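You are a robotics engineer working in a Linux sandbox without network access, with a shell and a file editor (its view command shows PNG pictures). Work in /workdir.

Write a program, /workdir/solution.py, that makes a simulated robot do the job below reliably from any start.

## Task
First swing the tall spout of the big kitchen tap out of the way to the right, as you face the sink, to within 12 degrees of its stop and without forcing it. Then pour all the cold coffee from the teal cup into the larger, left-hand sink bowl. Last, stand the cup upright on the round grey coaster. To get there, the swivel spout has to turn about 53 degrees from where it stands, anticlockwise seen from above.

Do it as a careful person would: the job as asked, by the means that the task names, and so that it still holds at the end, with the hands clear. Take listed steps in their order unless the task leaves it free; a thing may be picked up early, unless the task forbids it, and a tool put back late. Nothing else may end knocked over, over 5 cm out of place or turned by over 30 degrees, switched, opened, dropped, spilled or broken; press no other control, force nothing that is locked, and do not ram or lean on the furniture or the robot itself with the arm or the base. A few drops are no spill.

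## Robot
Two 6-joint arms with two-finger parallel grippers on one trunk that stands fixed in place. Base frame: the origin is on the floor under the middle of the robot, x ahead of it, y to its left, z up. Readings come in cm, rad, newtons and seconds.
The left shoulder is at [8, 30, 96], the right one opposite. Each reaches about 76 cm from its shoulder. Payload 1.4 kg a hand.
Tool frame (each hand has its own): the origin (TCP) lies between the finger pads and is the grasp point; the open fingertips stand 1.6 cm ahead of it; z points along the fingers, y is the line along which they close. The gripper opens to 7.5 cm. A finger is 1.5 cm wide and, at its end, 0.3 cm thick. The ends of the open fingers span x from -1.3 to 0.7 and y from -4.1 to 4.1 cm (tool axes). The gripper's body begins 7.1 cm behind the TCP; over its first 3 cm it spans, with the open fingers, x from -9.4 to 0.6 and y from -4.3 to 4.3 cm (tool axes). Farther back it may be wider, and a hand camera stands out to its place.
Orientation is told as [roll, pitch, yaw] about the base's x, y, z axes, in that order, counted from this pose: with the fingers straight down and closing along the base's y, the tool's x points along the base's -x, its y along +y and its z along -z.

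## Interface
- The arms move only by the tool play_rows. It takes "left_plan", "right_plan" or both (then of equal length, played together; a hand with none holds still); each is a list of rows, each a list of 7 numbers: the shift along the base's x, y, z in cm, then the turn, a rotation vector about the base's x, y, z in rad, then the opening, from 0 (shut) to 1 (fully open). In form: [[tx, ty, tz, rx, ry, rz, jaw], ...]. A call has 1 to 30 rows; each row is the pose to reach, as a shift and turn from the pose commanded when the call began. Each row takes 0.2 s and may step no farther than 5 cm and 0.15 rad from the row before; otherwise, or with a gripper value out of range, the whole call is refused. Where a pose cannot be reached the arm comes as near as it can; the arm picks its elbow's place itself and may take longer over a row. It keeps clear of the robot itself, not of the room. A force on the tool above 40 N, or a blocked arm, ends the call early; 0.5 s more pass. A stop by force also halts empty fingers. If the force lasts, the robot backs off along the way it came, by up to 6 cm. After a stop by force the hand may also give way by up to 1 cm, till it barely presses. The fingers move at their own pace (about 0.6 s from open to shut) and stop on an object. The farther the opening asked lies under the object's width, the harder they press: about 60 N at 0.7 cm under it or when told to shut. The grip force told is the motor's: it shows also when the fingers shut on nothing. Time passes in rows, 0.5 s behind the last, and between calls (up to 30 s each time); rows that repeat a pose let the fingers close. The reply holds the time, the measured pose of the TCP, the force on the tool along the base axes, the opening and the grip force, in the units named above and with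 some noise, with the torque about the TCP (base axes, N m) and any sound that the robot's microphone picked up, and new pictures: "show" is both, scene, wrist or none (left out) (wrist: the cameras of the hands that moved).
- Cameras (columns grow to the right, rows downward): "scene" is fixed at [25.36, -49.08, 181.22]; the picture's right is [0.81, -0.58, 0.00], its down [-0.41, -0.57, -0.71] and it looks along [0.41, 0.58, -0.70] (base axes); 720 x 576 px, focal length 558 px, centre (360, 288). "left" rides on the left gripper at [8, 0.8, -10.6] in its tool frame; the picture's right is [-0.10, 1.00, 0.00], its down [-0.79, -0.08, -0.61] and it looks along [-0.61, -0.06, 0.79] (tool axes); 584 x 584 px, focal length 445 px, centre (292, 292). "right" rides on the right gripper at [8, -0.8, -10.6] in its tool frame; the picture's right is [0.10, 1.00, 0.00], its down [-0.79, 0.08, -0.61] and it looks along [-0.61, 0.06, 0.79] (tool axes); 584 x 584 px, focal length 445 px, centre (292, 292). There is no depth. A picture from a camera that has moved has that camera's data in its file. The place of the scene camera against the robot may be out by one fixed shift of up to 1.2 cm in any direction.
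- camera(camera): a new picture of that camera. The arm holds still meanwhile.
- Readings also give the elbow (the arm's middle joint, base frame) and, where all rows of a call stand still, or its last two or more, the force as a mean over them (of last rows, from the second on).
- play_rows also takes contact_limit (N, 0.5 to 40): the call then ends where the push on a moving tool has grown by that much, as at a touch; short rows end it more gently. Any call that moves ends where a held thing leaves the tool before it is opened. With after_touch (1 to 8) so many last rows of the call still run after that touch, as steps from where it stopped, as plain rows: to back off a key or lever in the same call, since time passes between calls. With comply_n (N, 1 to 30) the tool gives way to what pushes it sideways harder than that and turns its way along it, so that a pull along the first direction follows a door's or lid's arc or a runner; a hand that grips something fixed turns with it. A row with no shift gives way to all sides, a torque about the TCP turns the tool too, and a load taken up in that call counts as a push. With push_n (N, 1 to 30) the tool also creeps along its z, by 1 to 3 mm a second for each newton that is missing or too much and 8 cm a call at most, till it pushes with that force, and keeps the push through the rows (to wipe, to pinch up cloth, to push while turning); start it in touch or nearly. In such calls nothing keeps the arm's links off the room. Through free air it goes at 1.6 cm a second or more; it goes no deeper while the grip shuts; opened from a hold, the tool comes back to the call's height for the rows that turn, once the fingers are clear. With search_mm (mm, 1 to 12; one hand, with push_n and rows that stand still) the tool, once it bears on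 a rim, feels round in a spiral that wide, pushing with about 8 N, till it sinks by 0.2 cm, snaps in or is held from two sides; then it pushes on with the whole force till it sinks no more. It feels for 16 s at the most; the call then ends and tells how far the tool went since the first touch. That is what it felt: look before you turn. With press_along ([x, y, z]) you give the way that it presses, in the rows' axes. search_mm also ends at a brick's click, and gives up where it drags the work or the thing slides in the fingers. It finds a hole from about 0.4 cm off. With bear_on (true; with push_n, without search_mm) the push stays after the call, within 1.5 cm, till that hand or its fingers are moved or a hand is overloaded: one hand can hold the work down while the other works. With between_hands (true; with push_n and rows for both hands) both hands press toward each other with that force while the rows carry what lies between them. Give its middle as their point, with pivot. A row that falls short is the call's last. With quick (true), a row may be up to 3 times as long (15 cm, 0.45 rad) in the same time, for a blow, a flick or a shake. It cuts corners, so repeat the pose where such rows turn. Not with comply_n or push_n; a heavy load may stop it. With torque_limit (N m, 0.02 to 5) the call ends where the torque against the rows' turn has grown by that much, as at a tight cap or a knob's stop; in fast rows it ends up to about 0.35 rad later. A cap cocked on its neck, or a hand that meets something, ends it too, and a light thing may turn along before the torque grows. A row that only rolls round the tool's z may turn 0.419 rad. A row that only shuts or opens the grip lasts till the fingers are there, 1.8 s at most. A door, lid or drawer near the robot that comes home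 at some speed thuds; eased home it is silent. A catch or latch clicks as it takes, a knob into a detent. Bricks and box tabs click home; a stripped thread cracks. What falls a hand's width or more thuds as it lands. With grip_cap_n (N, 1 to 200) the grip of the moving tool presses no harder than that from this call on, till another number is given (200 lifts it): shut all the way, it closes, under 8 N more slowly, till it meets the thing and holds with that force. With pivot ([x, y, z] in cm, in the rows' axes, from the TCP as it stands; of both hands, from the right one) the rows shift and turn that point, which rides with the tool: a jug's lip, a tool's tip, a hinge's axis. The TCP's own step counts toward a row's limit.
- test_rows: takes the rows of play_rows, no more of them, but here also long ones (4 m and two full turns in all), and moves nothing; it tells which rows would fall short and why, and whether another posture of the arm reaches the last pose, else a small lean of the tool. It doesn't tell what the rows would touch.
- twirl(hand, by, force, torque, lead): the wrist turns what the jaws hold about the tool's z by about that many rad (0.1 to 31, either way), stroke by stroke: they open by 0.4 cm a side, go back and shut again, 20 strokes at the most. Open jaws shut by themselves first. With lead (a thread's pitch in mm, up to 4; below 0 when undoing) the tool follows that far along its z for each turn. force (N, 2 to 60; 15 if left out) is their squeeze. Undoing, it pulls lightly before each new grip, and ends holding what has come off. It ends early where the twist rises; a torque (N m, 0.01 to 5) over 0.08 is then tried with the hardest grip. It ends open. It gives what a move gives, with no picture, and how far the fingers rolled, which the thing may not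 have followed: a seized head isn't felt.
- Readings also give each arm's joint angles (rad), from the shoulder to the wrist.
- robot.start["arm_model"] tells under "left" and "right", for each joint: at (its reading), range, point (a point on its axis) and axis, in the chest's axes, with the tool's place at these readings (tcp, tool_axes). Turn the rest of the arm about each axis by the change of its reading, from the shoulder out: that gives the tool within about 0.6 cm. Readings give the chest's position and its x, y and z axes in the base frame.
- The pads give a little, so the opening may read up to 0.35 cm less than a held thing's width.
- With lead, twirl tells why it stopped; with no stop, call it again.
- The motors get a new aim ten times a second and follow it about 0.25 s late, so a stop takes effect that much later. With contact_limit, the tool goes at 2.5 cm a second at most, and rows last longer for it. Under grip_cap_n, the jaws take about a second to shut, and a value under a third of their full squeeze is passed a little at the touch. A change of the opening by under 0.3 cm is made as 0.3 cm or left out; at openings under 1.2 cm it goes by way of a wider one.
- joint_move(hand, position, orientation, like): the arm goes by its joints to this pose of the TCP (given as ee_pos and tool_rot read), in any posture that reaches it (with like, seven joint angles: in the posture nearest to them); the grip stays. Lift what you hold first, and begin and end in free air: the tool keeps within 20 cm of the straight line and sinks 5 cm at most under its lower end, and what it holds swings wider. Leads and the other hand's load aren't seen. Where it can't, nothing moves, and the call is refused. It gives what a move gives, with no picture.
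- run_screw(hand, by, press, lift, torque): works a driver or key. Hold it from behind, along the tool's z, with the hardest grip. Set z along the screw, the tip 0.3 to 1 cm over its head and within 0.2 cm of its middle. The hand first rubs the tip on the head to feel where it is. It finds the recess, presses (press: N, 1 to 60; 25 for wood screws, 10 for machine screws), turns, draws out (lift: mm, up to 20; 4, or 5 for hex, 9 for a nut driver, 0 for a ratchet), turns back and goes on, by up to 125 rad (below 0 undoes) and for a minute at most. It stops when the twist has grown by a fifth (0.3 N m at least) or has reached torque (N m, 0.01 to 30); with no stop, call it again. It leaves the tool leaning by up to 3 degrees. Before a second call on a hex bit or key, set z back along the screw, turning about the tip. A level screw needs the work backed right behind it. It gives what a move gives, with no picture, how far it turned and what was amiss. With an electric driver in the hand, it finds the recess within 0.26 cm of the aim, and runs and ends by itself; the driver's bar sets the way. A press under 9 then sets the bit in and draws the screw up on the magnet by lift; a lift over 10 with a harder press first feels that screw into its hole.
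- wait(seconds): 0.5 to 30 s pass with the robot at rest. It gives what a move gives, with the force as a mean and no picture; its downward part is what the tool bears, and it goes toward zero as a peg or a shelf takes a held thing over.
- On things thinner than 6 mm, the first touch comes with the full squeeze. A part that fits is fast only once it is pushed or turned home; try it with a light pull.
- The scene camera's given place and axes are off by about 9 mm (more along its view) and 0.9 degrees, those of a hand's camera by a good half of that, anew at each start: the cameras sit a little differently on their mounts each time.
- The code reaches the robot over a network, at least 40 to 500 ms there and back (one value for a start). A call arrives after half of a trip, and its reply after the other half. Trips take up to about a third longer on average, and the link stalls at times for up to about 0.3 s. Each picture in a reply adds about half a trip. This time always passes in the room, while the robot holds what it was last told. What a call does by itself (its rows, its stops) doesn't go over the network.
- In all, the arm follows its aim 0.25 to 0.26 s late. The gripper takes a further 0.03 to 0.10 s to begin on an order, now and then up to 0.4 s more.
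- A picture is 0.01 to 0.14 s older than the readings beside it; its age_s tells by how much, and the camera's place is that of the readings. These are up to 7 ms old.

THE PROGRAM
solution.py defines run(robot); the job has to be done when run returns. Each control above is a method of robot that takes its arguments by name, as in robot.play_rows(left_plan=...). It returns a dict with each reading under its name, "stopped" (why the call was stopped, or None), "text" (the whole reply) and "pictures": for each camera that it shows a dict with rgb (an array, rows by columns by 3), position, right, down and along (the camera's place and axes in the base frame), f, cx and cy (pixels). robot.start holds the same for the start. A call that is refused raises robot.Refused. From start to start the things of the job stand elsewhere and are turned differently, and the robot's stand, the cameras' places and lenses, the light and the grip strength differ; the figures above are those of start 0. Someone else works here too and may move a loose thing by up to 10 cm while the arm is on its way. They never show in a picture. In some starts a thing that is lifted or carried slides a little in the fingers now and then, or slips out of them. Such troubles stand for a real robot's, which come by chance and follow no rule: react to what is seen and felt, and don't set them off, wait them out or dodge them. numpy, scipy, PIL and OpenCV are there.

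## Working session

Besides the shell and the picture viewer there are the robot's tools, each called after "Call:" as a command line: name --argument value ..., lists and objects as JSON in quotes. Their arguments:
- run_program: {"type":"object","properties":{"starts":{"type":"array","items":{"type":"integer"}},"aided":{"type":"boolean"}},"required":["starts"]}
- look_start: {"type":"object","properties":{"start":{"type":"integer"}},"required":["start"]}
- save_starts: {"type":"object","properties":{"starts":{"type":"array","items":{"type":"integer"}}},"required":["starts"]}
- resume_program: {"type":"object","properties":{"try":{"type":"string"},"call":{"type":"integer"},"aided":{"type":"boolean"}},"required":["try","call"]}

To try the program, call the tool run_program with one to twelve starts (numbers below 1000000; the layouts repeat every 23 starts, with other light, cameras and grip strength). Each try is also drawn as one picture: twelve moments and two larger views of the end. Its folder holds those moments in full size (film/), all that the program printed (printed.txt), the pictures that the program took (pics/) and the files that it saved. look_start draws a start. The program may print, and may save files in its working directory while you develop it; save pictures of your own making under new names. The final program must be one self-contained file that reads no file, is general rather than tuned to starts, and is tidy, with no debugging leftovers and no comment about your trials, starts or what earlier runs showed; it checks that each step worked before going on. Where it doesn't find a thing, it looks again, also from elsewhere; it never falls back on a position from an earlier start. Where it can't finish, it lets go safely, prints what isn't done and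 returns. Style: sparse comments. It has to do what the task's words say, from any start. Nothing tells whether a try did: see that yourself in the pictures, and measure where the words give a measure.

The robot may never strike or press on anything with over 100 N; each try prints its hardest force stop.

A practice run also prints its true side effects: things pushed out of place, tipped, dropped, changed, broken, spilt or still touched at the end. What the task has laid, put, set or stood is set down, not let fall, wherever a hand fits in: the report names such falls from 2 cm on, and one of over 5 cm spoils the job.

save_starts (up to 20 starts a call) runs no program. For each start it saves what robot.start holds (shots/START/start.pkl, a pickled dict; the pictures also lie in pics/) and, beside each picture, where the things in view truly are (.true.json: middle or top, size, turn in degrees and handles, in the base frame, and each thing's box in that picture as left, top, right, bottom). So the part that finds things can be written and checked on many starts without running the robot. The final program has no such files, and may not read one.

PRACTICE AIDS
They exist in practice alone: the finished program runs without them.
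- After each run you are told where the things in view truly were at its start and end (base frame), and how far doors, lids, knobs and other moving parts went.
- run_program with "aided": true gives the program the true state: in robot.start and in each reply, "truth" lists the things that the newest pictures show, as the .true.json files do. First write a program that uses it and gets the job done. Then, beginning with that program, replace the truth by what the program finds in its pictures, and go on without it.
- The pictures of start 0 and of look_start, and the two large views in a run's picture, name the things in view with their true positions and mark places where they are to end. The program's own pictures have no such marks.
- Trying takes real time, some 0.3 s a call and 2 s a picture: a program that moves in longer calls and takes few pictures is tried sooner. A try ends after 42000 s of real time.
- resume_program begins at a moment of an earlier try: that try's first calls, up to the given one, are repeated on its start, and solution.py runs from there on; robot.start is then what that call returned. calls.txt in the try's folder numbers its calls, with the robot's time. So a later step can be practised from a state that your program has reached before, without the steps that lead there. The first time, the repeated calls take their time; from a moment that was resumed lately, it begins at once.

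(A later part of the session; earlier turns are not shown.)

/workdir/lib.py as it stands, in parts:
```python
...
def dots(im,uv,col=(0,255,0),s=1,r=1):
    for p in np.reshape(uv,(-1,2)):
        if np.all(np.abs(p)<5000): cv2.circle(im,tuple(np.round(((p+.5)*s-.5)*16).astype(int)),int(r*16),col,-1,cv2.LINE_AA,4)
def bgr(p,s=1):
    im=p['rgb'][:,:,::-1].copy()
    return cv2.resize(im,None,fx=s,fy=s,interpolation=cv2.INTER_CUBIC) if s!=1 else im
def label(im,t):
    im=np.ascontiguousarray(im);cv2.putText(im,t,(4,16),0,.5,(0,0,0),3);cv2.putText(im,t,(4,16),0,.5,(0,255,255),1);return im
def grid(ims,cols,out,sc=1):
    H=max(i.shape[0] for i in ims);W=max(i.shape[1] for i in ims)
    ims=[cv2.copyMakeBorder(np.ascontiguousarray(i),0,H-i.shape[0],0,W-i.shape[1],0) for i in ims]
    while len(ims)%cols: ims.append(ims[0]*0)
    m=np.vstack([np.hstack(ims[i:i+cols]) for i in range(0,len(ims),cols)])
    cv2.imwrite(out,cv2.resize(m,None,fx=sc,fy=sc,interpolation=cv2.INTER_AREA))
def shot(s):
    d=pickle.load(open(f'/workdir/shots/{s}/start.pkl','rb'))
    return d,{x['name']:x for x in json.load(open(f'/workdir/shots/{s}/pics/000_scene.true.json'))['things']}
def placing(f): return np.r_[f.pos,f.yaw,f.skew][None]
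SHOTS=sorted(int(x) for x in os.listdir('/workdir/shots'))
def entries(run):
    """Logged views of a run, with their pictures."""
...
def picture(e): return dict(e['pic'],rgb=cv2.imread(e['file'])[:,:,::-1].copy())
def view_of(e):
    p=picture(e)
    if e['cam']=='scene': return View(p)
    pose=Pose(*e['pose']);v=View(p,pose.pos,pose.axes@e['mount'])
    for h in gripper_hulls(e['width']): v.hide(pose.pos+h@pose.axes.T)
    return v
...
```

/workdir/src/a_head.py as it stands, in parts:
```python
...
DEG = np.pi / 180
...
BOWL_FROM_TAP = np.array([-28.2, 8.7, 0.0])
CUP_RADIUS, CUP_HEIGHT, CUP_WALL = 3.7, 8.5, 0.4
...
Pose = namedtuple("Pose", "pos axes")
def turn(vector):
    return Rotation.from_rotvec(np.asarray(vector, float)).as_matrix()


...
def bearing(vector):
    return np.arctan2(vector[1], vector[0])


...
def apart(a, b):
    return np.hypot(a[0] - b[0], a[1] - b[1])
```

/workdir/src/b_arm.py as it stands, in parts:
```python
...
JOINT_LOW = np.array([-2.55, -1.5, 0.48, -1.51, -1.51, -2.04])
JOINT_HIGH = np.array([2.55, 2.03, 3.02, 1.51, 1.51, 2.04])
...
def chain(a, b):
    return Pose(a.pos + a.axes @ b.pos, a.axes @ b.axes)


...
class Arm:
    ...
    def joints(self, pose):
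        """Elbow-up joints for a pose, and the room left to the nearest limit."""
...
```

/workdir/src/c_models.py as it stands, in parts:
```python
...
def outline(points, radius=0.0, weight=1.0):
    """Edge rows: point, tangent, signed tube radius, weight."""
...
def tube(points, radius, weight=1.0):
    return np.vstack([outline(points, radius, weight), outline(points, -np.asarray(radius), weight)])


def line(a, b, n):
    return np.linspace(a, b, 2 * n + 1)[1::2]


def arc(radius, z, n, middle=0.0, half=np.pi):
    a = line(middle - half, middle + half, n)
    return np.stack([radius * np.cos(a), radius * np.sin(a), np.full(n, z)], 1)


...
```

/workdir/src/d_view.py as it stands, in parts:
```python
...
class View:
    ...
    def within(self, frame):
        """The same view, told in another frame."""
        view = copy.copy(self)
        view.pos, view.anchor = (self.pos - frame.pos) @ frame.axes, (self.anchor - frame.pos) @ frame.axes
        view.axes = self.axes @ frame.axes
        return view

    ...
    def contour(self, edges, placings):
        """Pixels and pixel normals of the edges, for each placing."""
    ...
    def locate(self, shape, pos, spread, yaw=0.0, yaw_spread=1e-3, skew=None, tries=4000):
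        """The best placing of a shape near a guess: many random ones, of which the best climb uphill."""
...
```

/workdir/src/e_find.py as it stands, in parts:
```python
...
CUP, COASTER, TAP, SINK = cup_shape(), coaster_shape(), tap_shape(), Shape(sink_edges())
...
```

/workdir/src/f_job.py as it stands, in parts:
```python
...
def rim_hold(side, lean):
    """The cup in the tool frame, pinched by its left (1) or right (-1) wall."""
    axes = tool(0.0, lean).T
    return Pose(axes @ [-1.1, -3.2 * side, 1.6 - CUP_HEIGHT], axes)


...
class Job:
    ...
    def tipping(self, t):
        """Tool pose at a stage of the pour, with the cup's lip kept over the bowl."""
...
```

View /workdir/v/a.png

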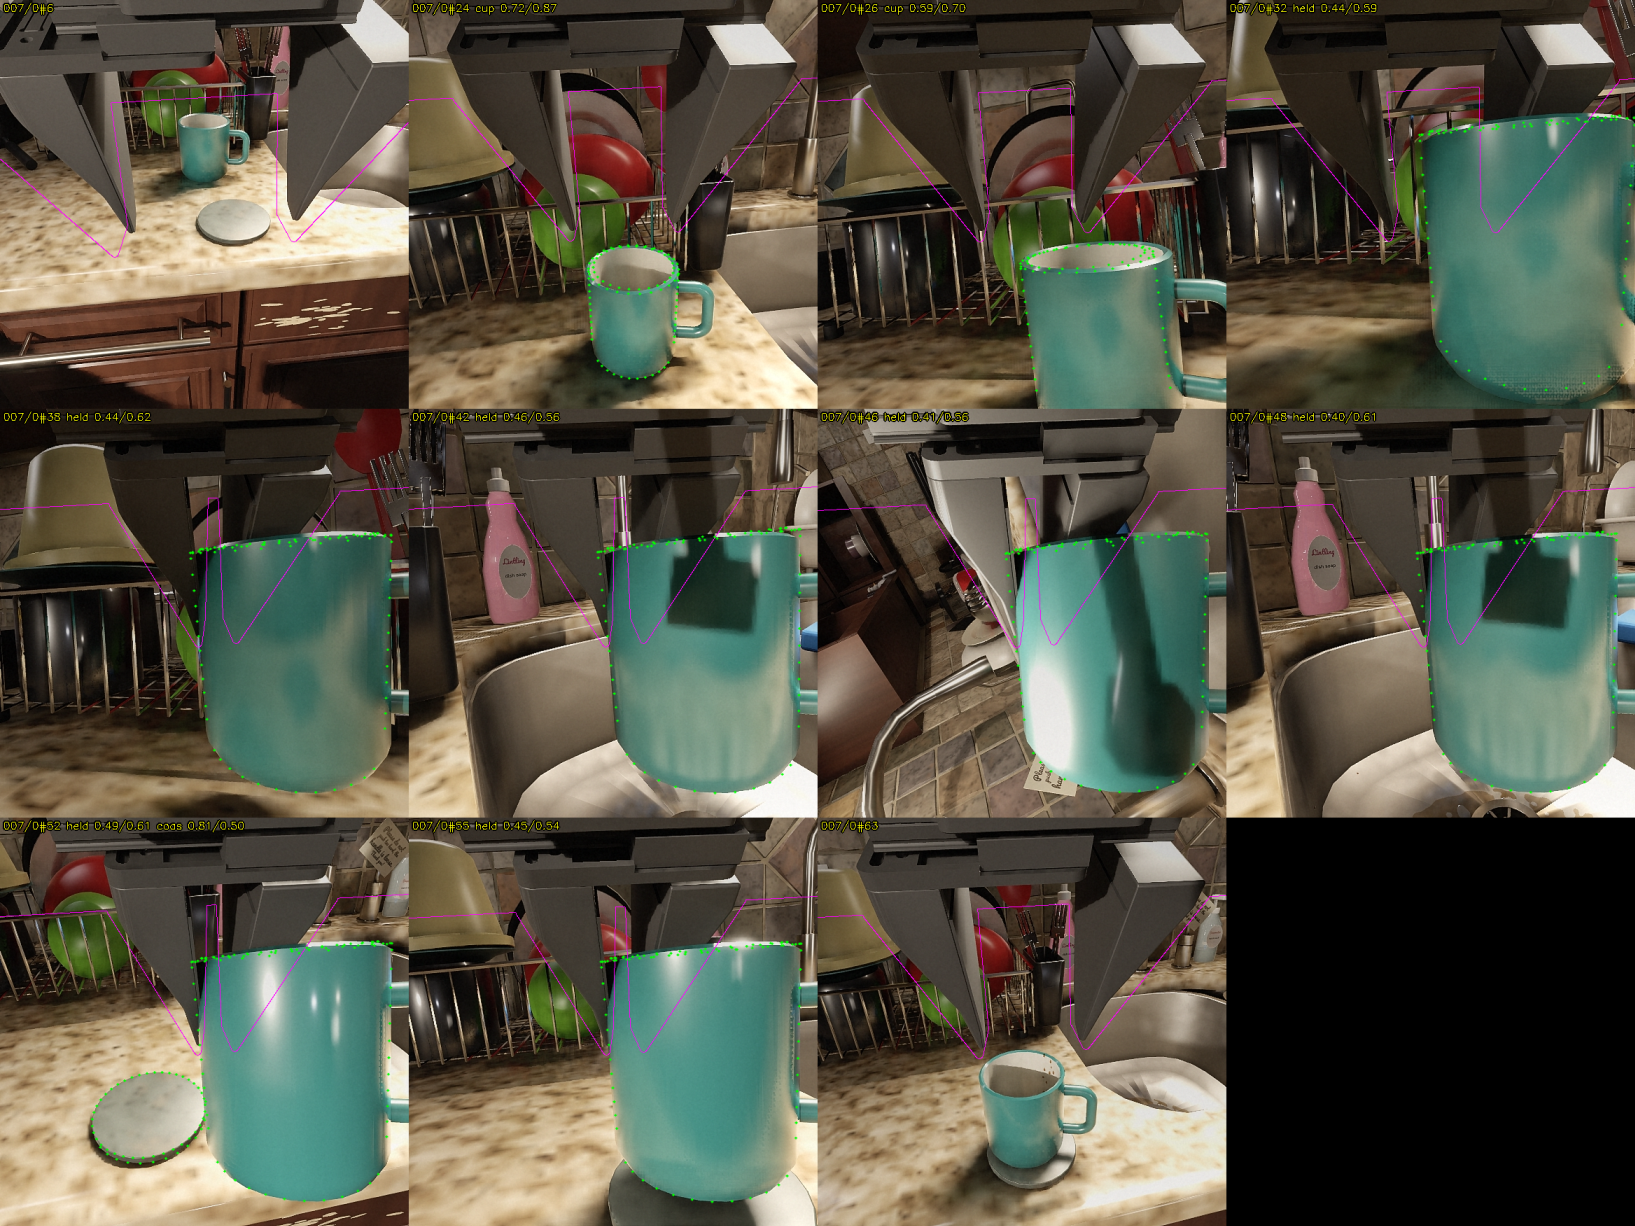

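```bash
cd /workdir && cat > t5.py <<'E'
from lib import *
def held_shape(rb=3.45,zb=0.1):
    edges=[outline(arc(CUP_RADIUS-0.05,CUP_HEIGHT-0.05,20,0,1.1)),tube(line([0,0,0.8],[0,0,CUP_HEIGHT-0.3],14),CUP_RADIUS),outline(arc(rb,zb,20,0,1.1))]
    return CUP._replace(edges=np.vstack(edges))
ims=[]
for r in sys.argv[1:]:
    first=None
    for e in entries(r):
        for kind,a,kw,f,ok in e['calls']:
            if kind!='held': continue
            pose=Pose(*e['pose']);fr=Pose(*a[0])
            if first is None: first=Pose(pose.axes.T@(fr.pos-pose.pos),pose.axes.T@fr.axes)
            fr=chain(pose,first)
            v=view_of(e);v.free[:]=1
            w=v.within(fr);sh=held_shape()
            t=time.time()
            fit=w.locate(sh,np.zeros(3),[0.7]*3,bearing(w.pos),skew=6*DEG,tries=3000)
            P=Pose(w.anchor + turn(-fit.skew) @ (fit.pos - w.anchor), turn(-fit.skew))
            print(e['name'],fit.pos,(fit.skew/DEG).round(1),'foot',P.pos,'%.2f %.2f'%(fit.edges,fit.fill),'%.1fs'%(time.time()-t))
            im=bgr(picture(e));dots(im,w.contour(sh.edges,placing(fit))[0],r=1.5);ims.append(label(im[::-1,::-1],e['name']))
grid(ims[:16],4,'v/a.png',.7)
E
python t5.py runs/007_start0 runs/007_start4
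```

```text
007/0#32 [-0.78  0.19  1.1 ] [0.7 5.6 3.6] foot [-0.4   0.23  0.97] 0.52 0.81 0.2s
007/0#38 [-0.08  0.28  0.84] [-0.5  4.9  0.3] foot [0.44 0.34 0.73] 0.84 0.72 0.2s
007/0#42 [-0.12  0.25  0.88] [0.1 6.3 1.6] foot [0.47 0.27 0.78] 0.80 0.86 0.2s
007/0#46 [-0.1   0.35  0.92] [0.6 6.3 0.6] foot [0.53 0.29 0.85] 0.82 0.80 0.2s
007/0#48 [-0.01  0.28  0.77] [0.6 4.9 0.5] foot [0.5  0.22 0.73] 0.80 0.80 0.2s
007/0#52 [-0.01  0.25  0.8 ] [-0.2  5.7  0.8] foot [0.56 0.29 0.7 ] 0.82 0.80 0.2s
007/0#55 [-0.17  0.28  0.88] [-0.   6.5  1. ] foot [0.47 0.3  0.77] 0.79 0.79 0.2s
007/4#32 [ 0.71 -0.05  0.14] [ 0.1  2.3 -2.8] foot [ 1.15 -0.07  0.14] 0.49 0.79 0.2s
007/4#36 [0.55 0.16 0.11] [ 1.2  1.1 -2.1] foot [ 0.8  -0.    0.17] 0.51 0.78 0.2s
007/4#40 [0.56 0.03 0.04] [ 0.7  2.2 -2.3] foot [ 0.95 -0.07  0.07] 0.58 0.84 0.2s
007/4#44 [0.48 0.01 0.1 ] [ 0.9  2.4 -2. ] foot [ 0.88 -0.11  0.13] 0.55 0.81 0.2s
007/4#46 [0.53 0.06 0.07] [ 1.1  2.4 -2.2] foot [ 0.94 -0.08  0.12] 0.61 0.81 0.2s
007/4#50 [0.86 0.08 0.11] [ 1.2  2.9 -3.4] foot [ 1.39 -0.06  0.18] 0.53 0.75 0.2s
007/4#53 [0.89 0.08 0.3 ] [ 2.9  5.  -3.5] foot [ 1.65 -0.24  0.48] 0.48 0.71 0.2s
```

View /workdir/v/a.png

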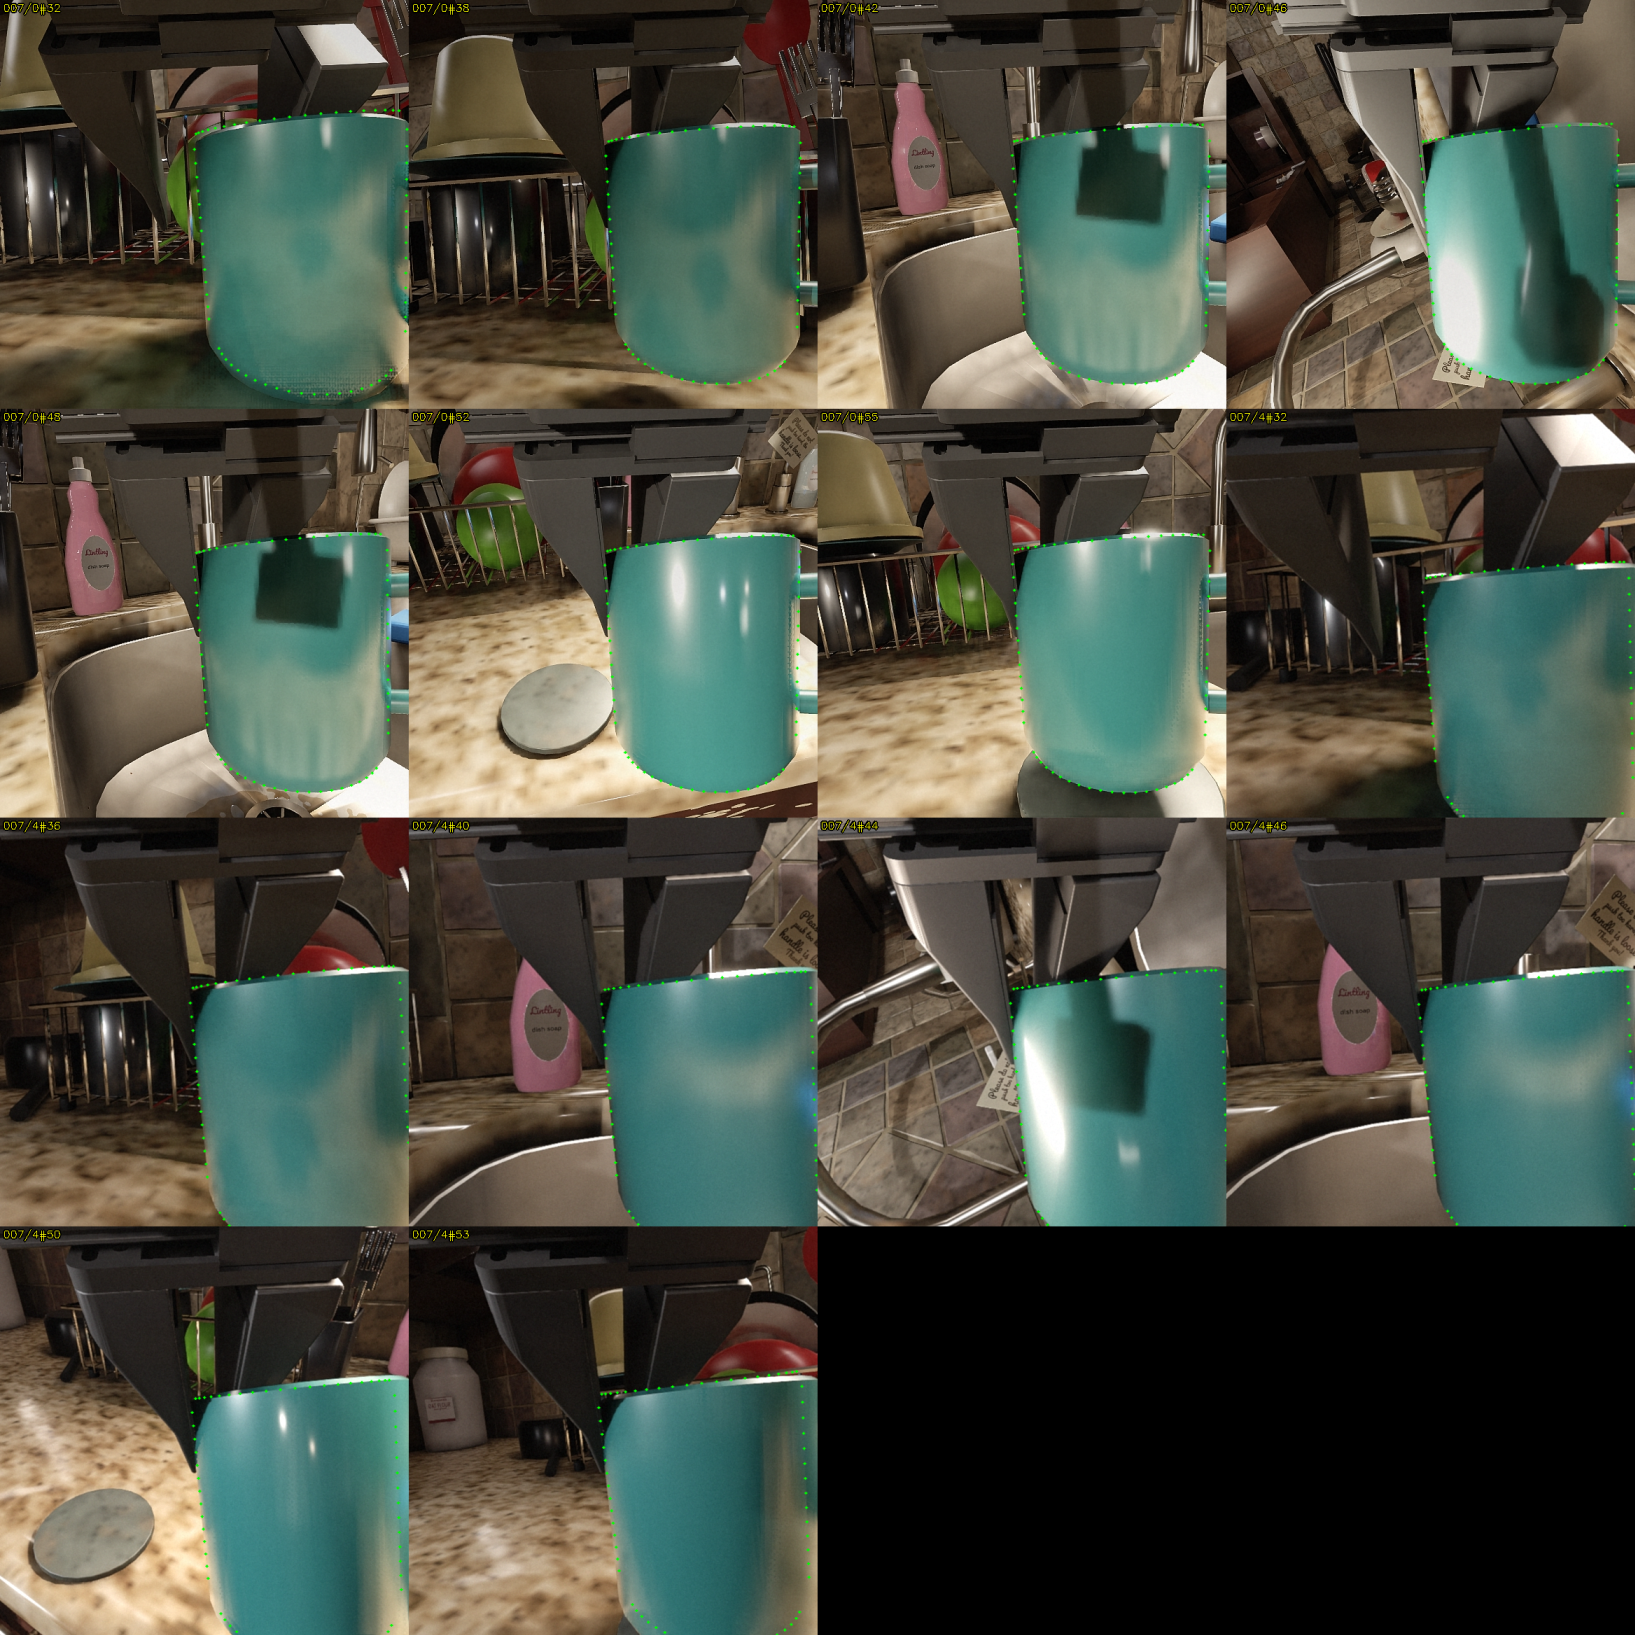

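```bash
cd /workdir && cat > t6.py <<'E'
from lib import *
class R: start=shot(0)[0]
j=Job(R);arm=j.left
piv=sorted({tuple(shot(s)[1]['swivel spout']['pivot']) for s in SHOTS})
print(piv)
for p in piv:
    j.sink=Pose(np.array(p)+[1.5,0,0],np.eye(3))
    bowl=np.array(p)+BOWL_FROM_TAP
    for side in (1,-1):
        out=[]
        for lean in (40,45,50,60,70):
            j.side=side;j.held=rim_hold(side,lean*DEG)
            rs=[(arm.joints(j.tipping(t))[1],t,arm.joints(j.tipping(t))[0]) for t in np.linspace(0,1,21)]
            r,t,q=min(rs,key=lambda x:x[0]);k=np.minimum(q-JOINT_LOW,JOINT_HIGH-q).argmin()
            out.append('%5.2f t%.2f j%d'%(r,t,k))
        print(p[:2],'%.0f'%apart(bowl,arm.root),side,' | '.join(out))
print([shot(s)[0]['pictures']['left']['f'] for s in SHOTS[:20]])
E
python t6.py; cat runs/007_start0/calls.txt | head -5; cat t1.py
```

```text
[(87.5, -20.3, 91.5), (87.5, -15.3, 91.5), (87.5, 9.7, 91.5), (92.5, -20.3, 91.5), (92.5, -15.3, 91.5), (97.5, -20.3, 91.5), (97.5, -15.3, 91.5), (97.5, -10.3, 91.5)]
(87.5, -20.3) 68 1 -0.24 t0.25 j2 |  0.12 t1.00 j5 |  0.12 t1.00 j5 |  0.12 t1.00 j5 |  0.12 t1.00 j5
(87.5, -20.3) 68 -1 -0.24 t0.25 j2 |  0.12 t1.00 j5 |  0.12 t1.00 j5 |  0.12 t1.00 j5 |  0.12 t1.00 j5
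(87.5, -15.3) 65 1 -0.24 t0.25 j2 |  0.12 t1.00 j5 |  0.12 t1.00 j5 |  0.12 t1.00 j5 |  0.12 t1.00 j5
(87.5, -15.3) 65 -1 -0.24 t0.25 j2 |  0.12 t1.00 j5 |  0.12 t1.00 j5 |  0.12 t1.00 j5 |  0.12 t1.00 j5
(87.5, 9.7) 55 1  0.05 t0.05 j2 |  0.12 t1.00 j5 |  0.12 t1.00 j5 |  0.12 t1.00 j5 |  0.12 t1.00 j5
(87.5, 9.7) 55 -1  0.05 t0.05 j2 |  0.12 t1.00 j5 |  0.12 t1.00 j5 |  0.12 t1.00 j5 |  0.12 t1.00 j5
(92.5, -20.3) 72 1 -0.24 t0.25 j2 |  0.12 t1.00 j5 |  0.12 t1.00 j5 |  0.12 t1.00 j5 |  0.12 t1.00 j5
(92.5, -20.3) 72 -1 -0.24 t0.25 j2 |  0.12 t1.00 j5 |  0.12 t1.00 j5 |  0.12 t1.00 j5 |  0.12 t1.00 j5
(92.5, -15.3) 69 1 -0.24 t0.25 j2 |  0.12 t1.00 j5 |  0.12 t1.00 j5 |  0.12 t1.00 j5 |  0.12 t1.00 j5
(92.5, -15.3) 69 -1 -0.24 t0.25 j2 |  0.12 t1.00 j5 |  0.12 t1.00 j5 |  0.12 t1.00 j5 |  0.12 t1.00 j5
(97.5, -20.3) 76 1 -0.24 t0.25 j2 |  0.12 t1.00 j5 |  0.12 t1.00 j5 |  0.12 t1.00 j5 |  0.12 t1.00 j5
(97.5, -20.3) 76 -1 -0.24 t0.25 j2 |  0.12 t1.00 j5 |  0.12 t1.00 j5 |  0.12 t1.00 j5 |  0.12 t1.00 j5
(97.5, -15.3) 73 1 -0.24 t0.25 j2 |  0.12 t1.00 j5 |  0.12 t1.00 j5 |  0.12 t1.00 j5 |  0.12 t1.00 j5
(97.5, -15.3) 73 -1 -0.24 t0.25 j2 |  0.12 t1.00 j5 |  0.12 t1.00 j5 |  0.12 t1.00 j5 |  0.12 t1.00 j5
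(97.5, -10.3) 71 1 -0.24 t0.25 j2 |  0.12 t1.00 j5 |  0.12 t1.00 j5 |  0.12 t1.00 j5 |  0.12 t1.00 j5
(97.5, -10.3) 71 -1 -0.24 t0.25 j2 |  0.12 t1.00 j5 |  0.12 t1.00 j5 |  0.12 t1.00 j5 |  0.12 t1.00 j5
[444.9, 444.9, 444.9, 444.9, 444.9, 444.9, 444.9, 444.9, 444.9, 444.9, 444.9, 444.9, 444.9, 444.9, 444.9, 444.9, 444.9, 444.9, 444.9, 444.9]
1 2.5 s play_rows
2 4.2 s play_rows
3 4.4 s camera
4 7.2 s play_rows
5 8.9 s play_rows
from lib import *
ims=[]
for s in SHOTS:
    d,T=shot(s);p=d['pictures']['scene'];t=time.time();v=View(p)
    f=v.locate(Shape(sink_edges()),[90,0,COUNTER],[15,20,.8],0,4*DEG,tries=12000)
    piv=np.array(T['swivel spout']['pivot'])
    g=v.locate(Shape(tap_edges()),f.pos,[1.5,1.5,.8],np.pi,25*DEG)
    print(s,'sink',f.pos-piv,round(f.yaw/DEG,1),round(f.edges,2),'tap',g.pos-piv,round(g.yaw/DEG,1),round(g.edges,2),round(time.time()-t,1))
    im=bgr(p);dots(im,v.contour(sink_edges(),placing(f))[0]);dots(im,v.contour(tap_edges(),placing(g))[0],(0,0,255));ims.append((f.edges,label(im,str(s))))
ims.sort(key=lambda a:a[0]);grid([i for _,i in ims[:4]+ims[-2:]],3,'v/a.png',.9)
```

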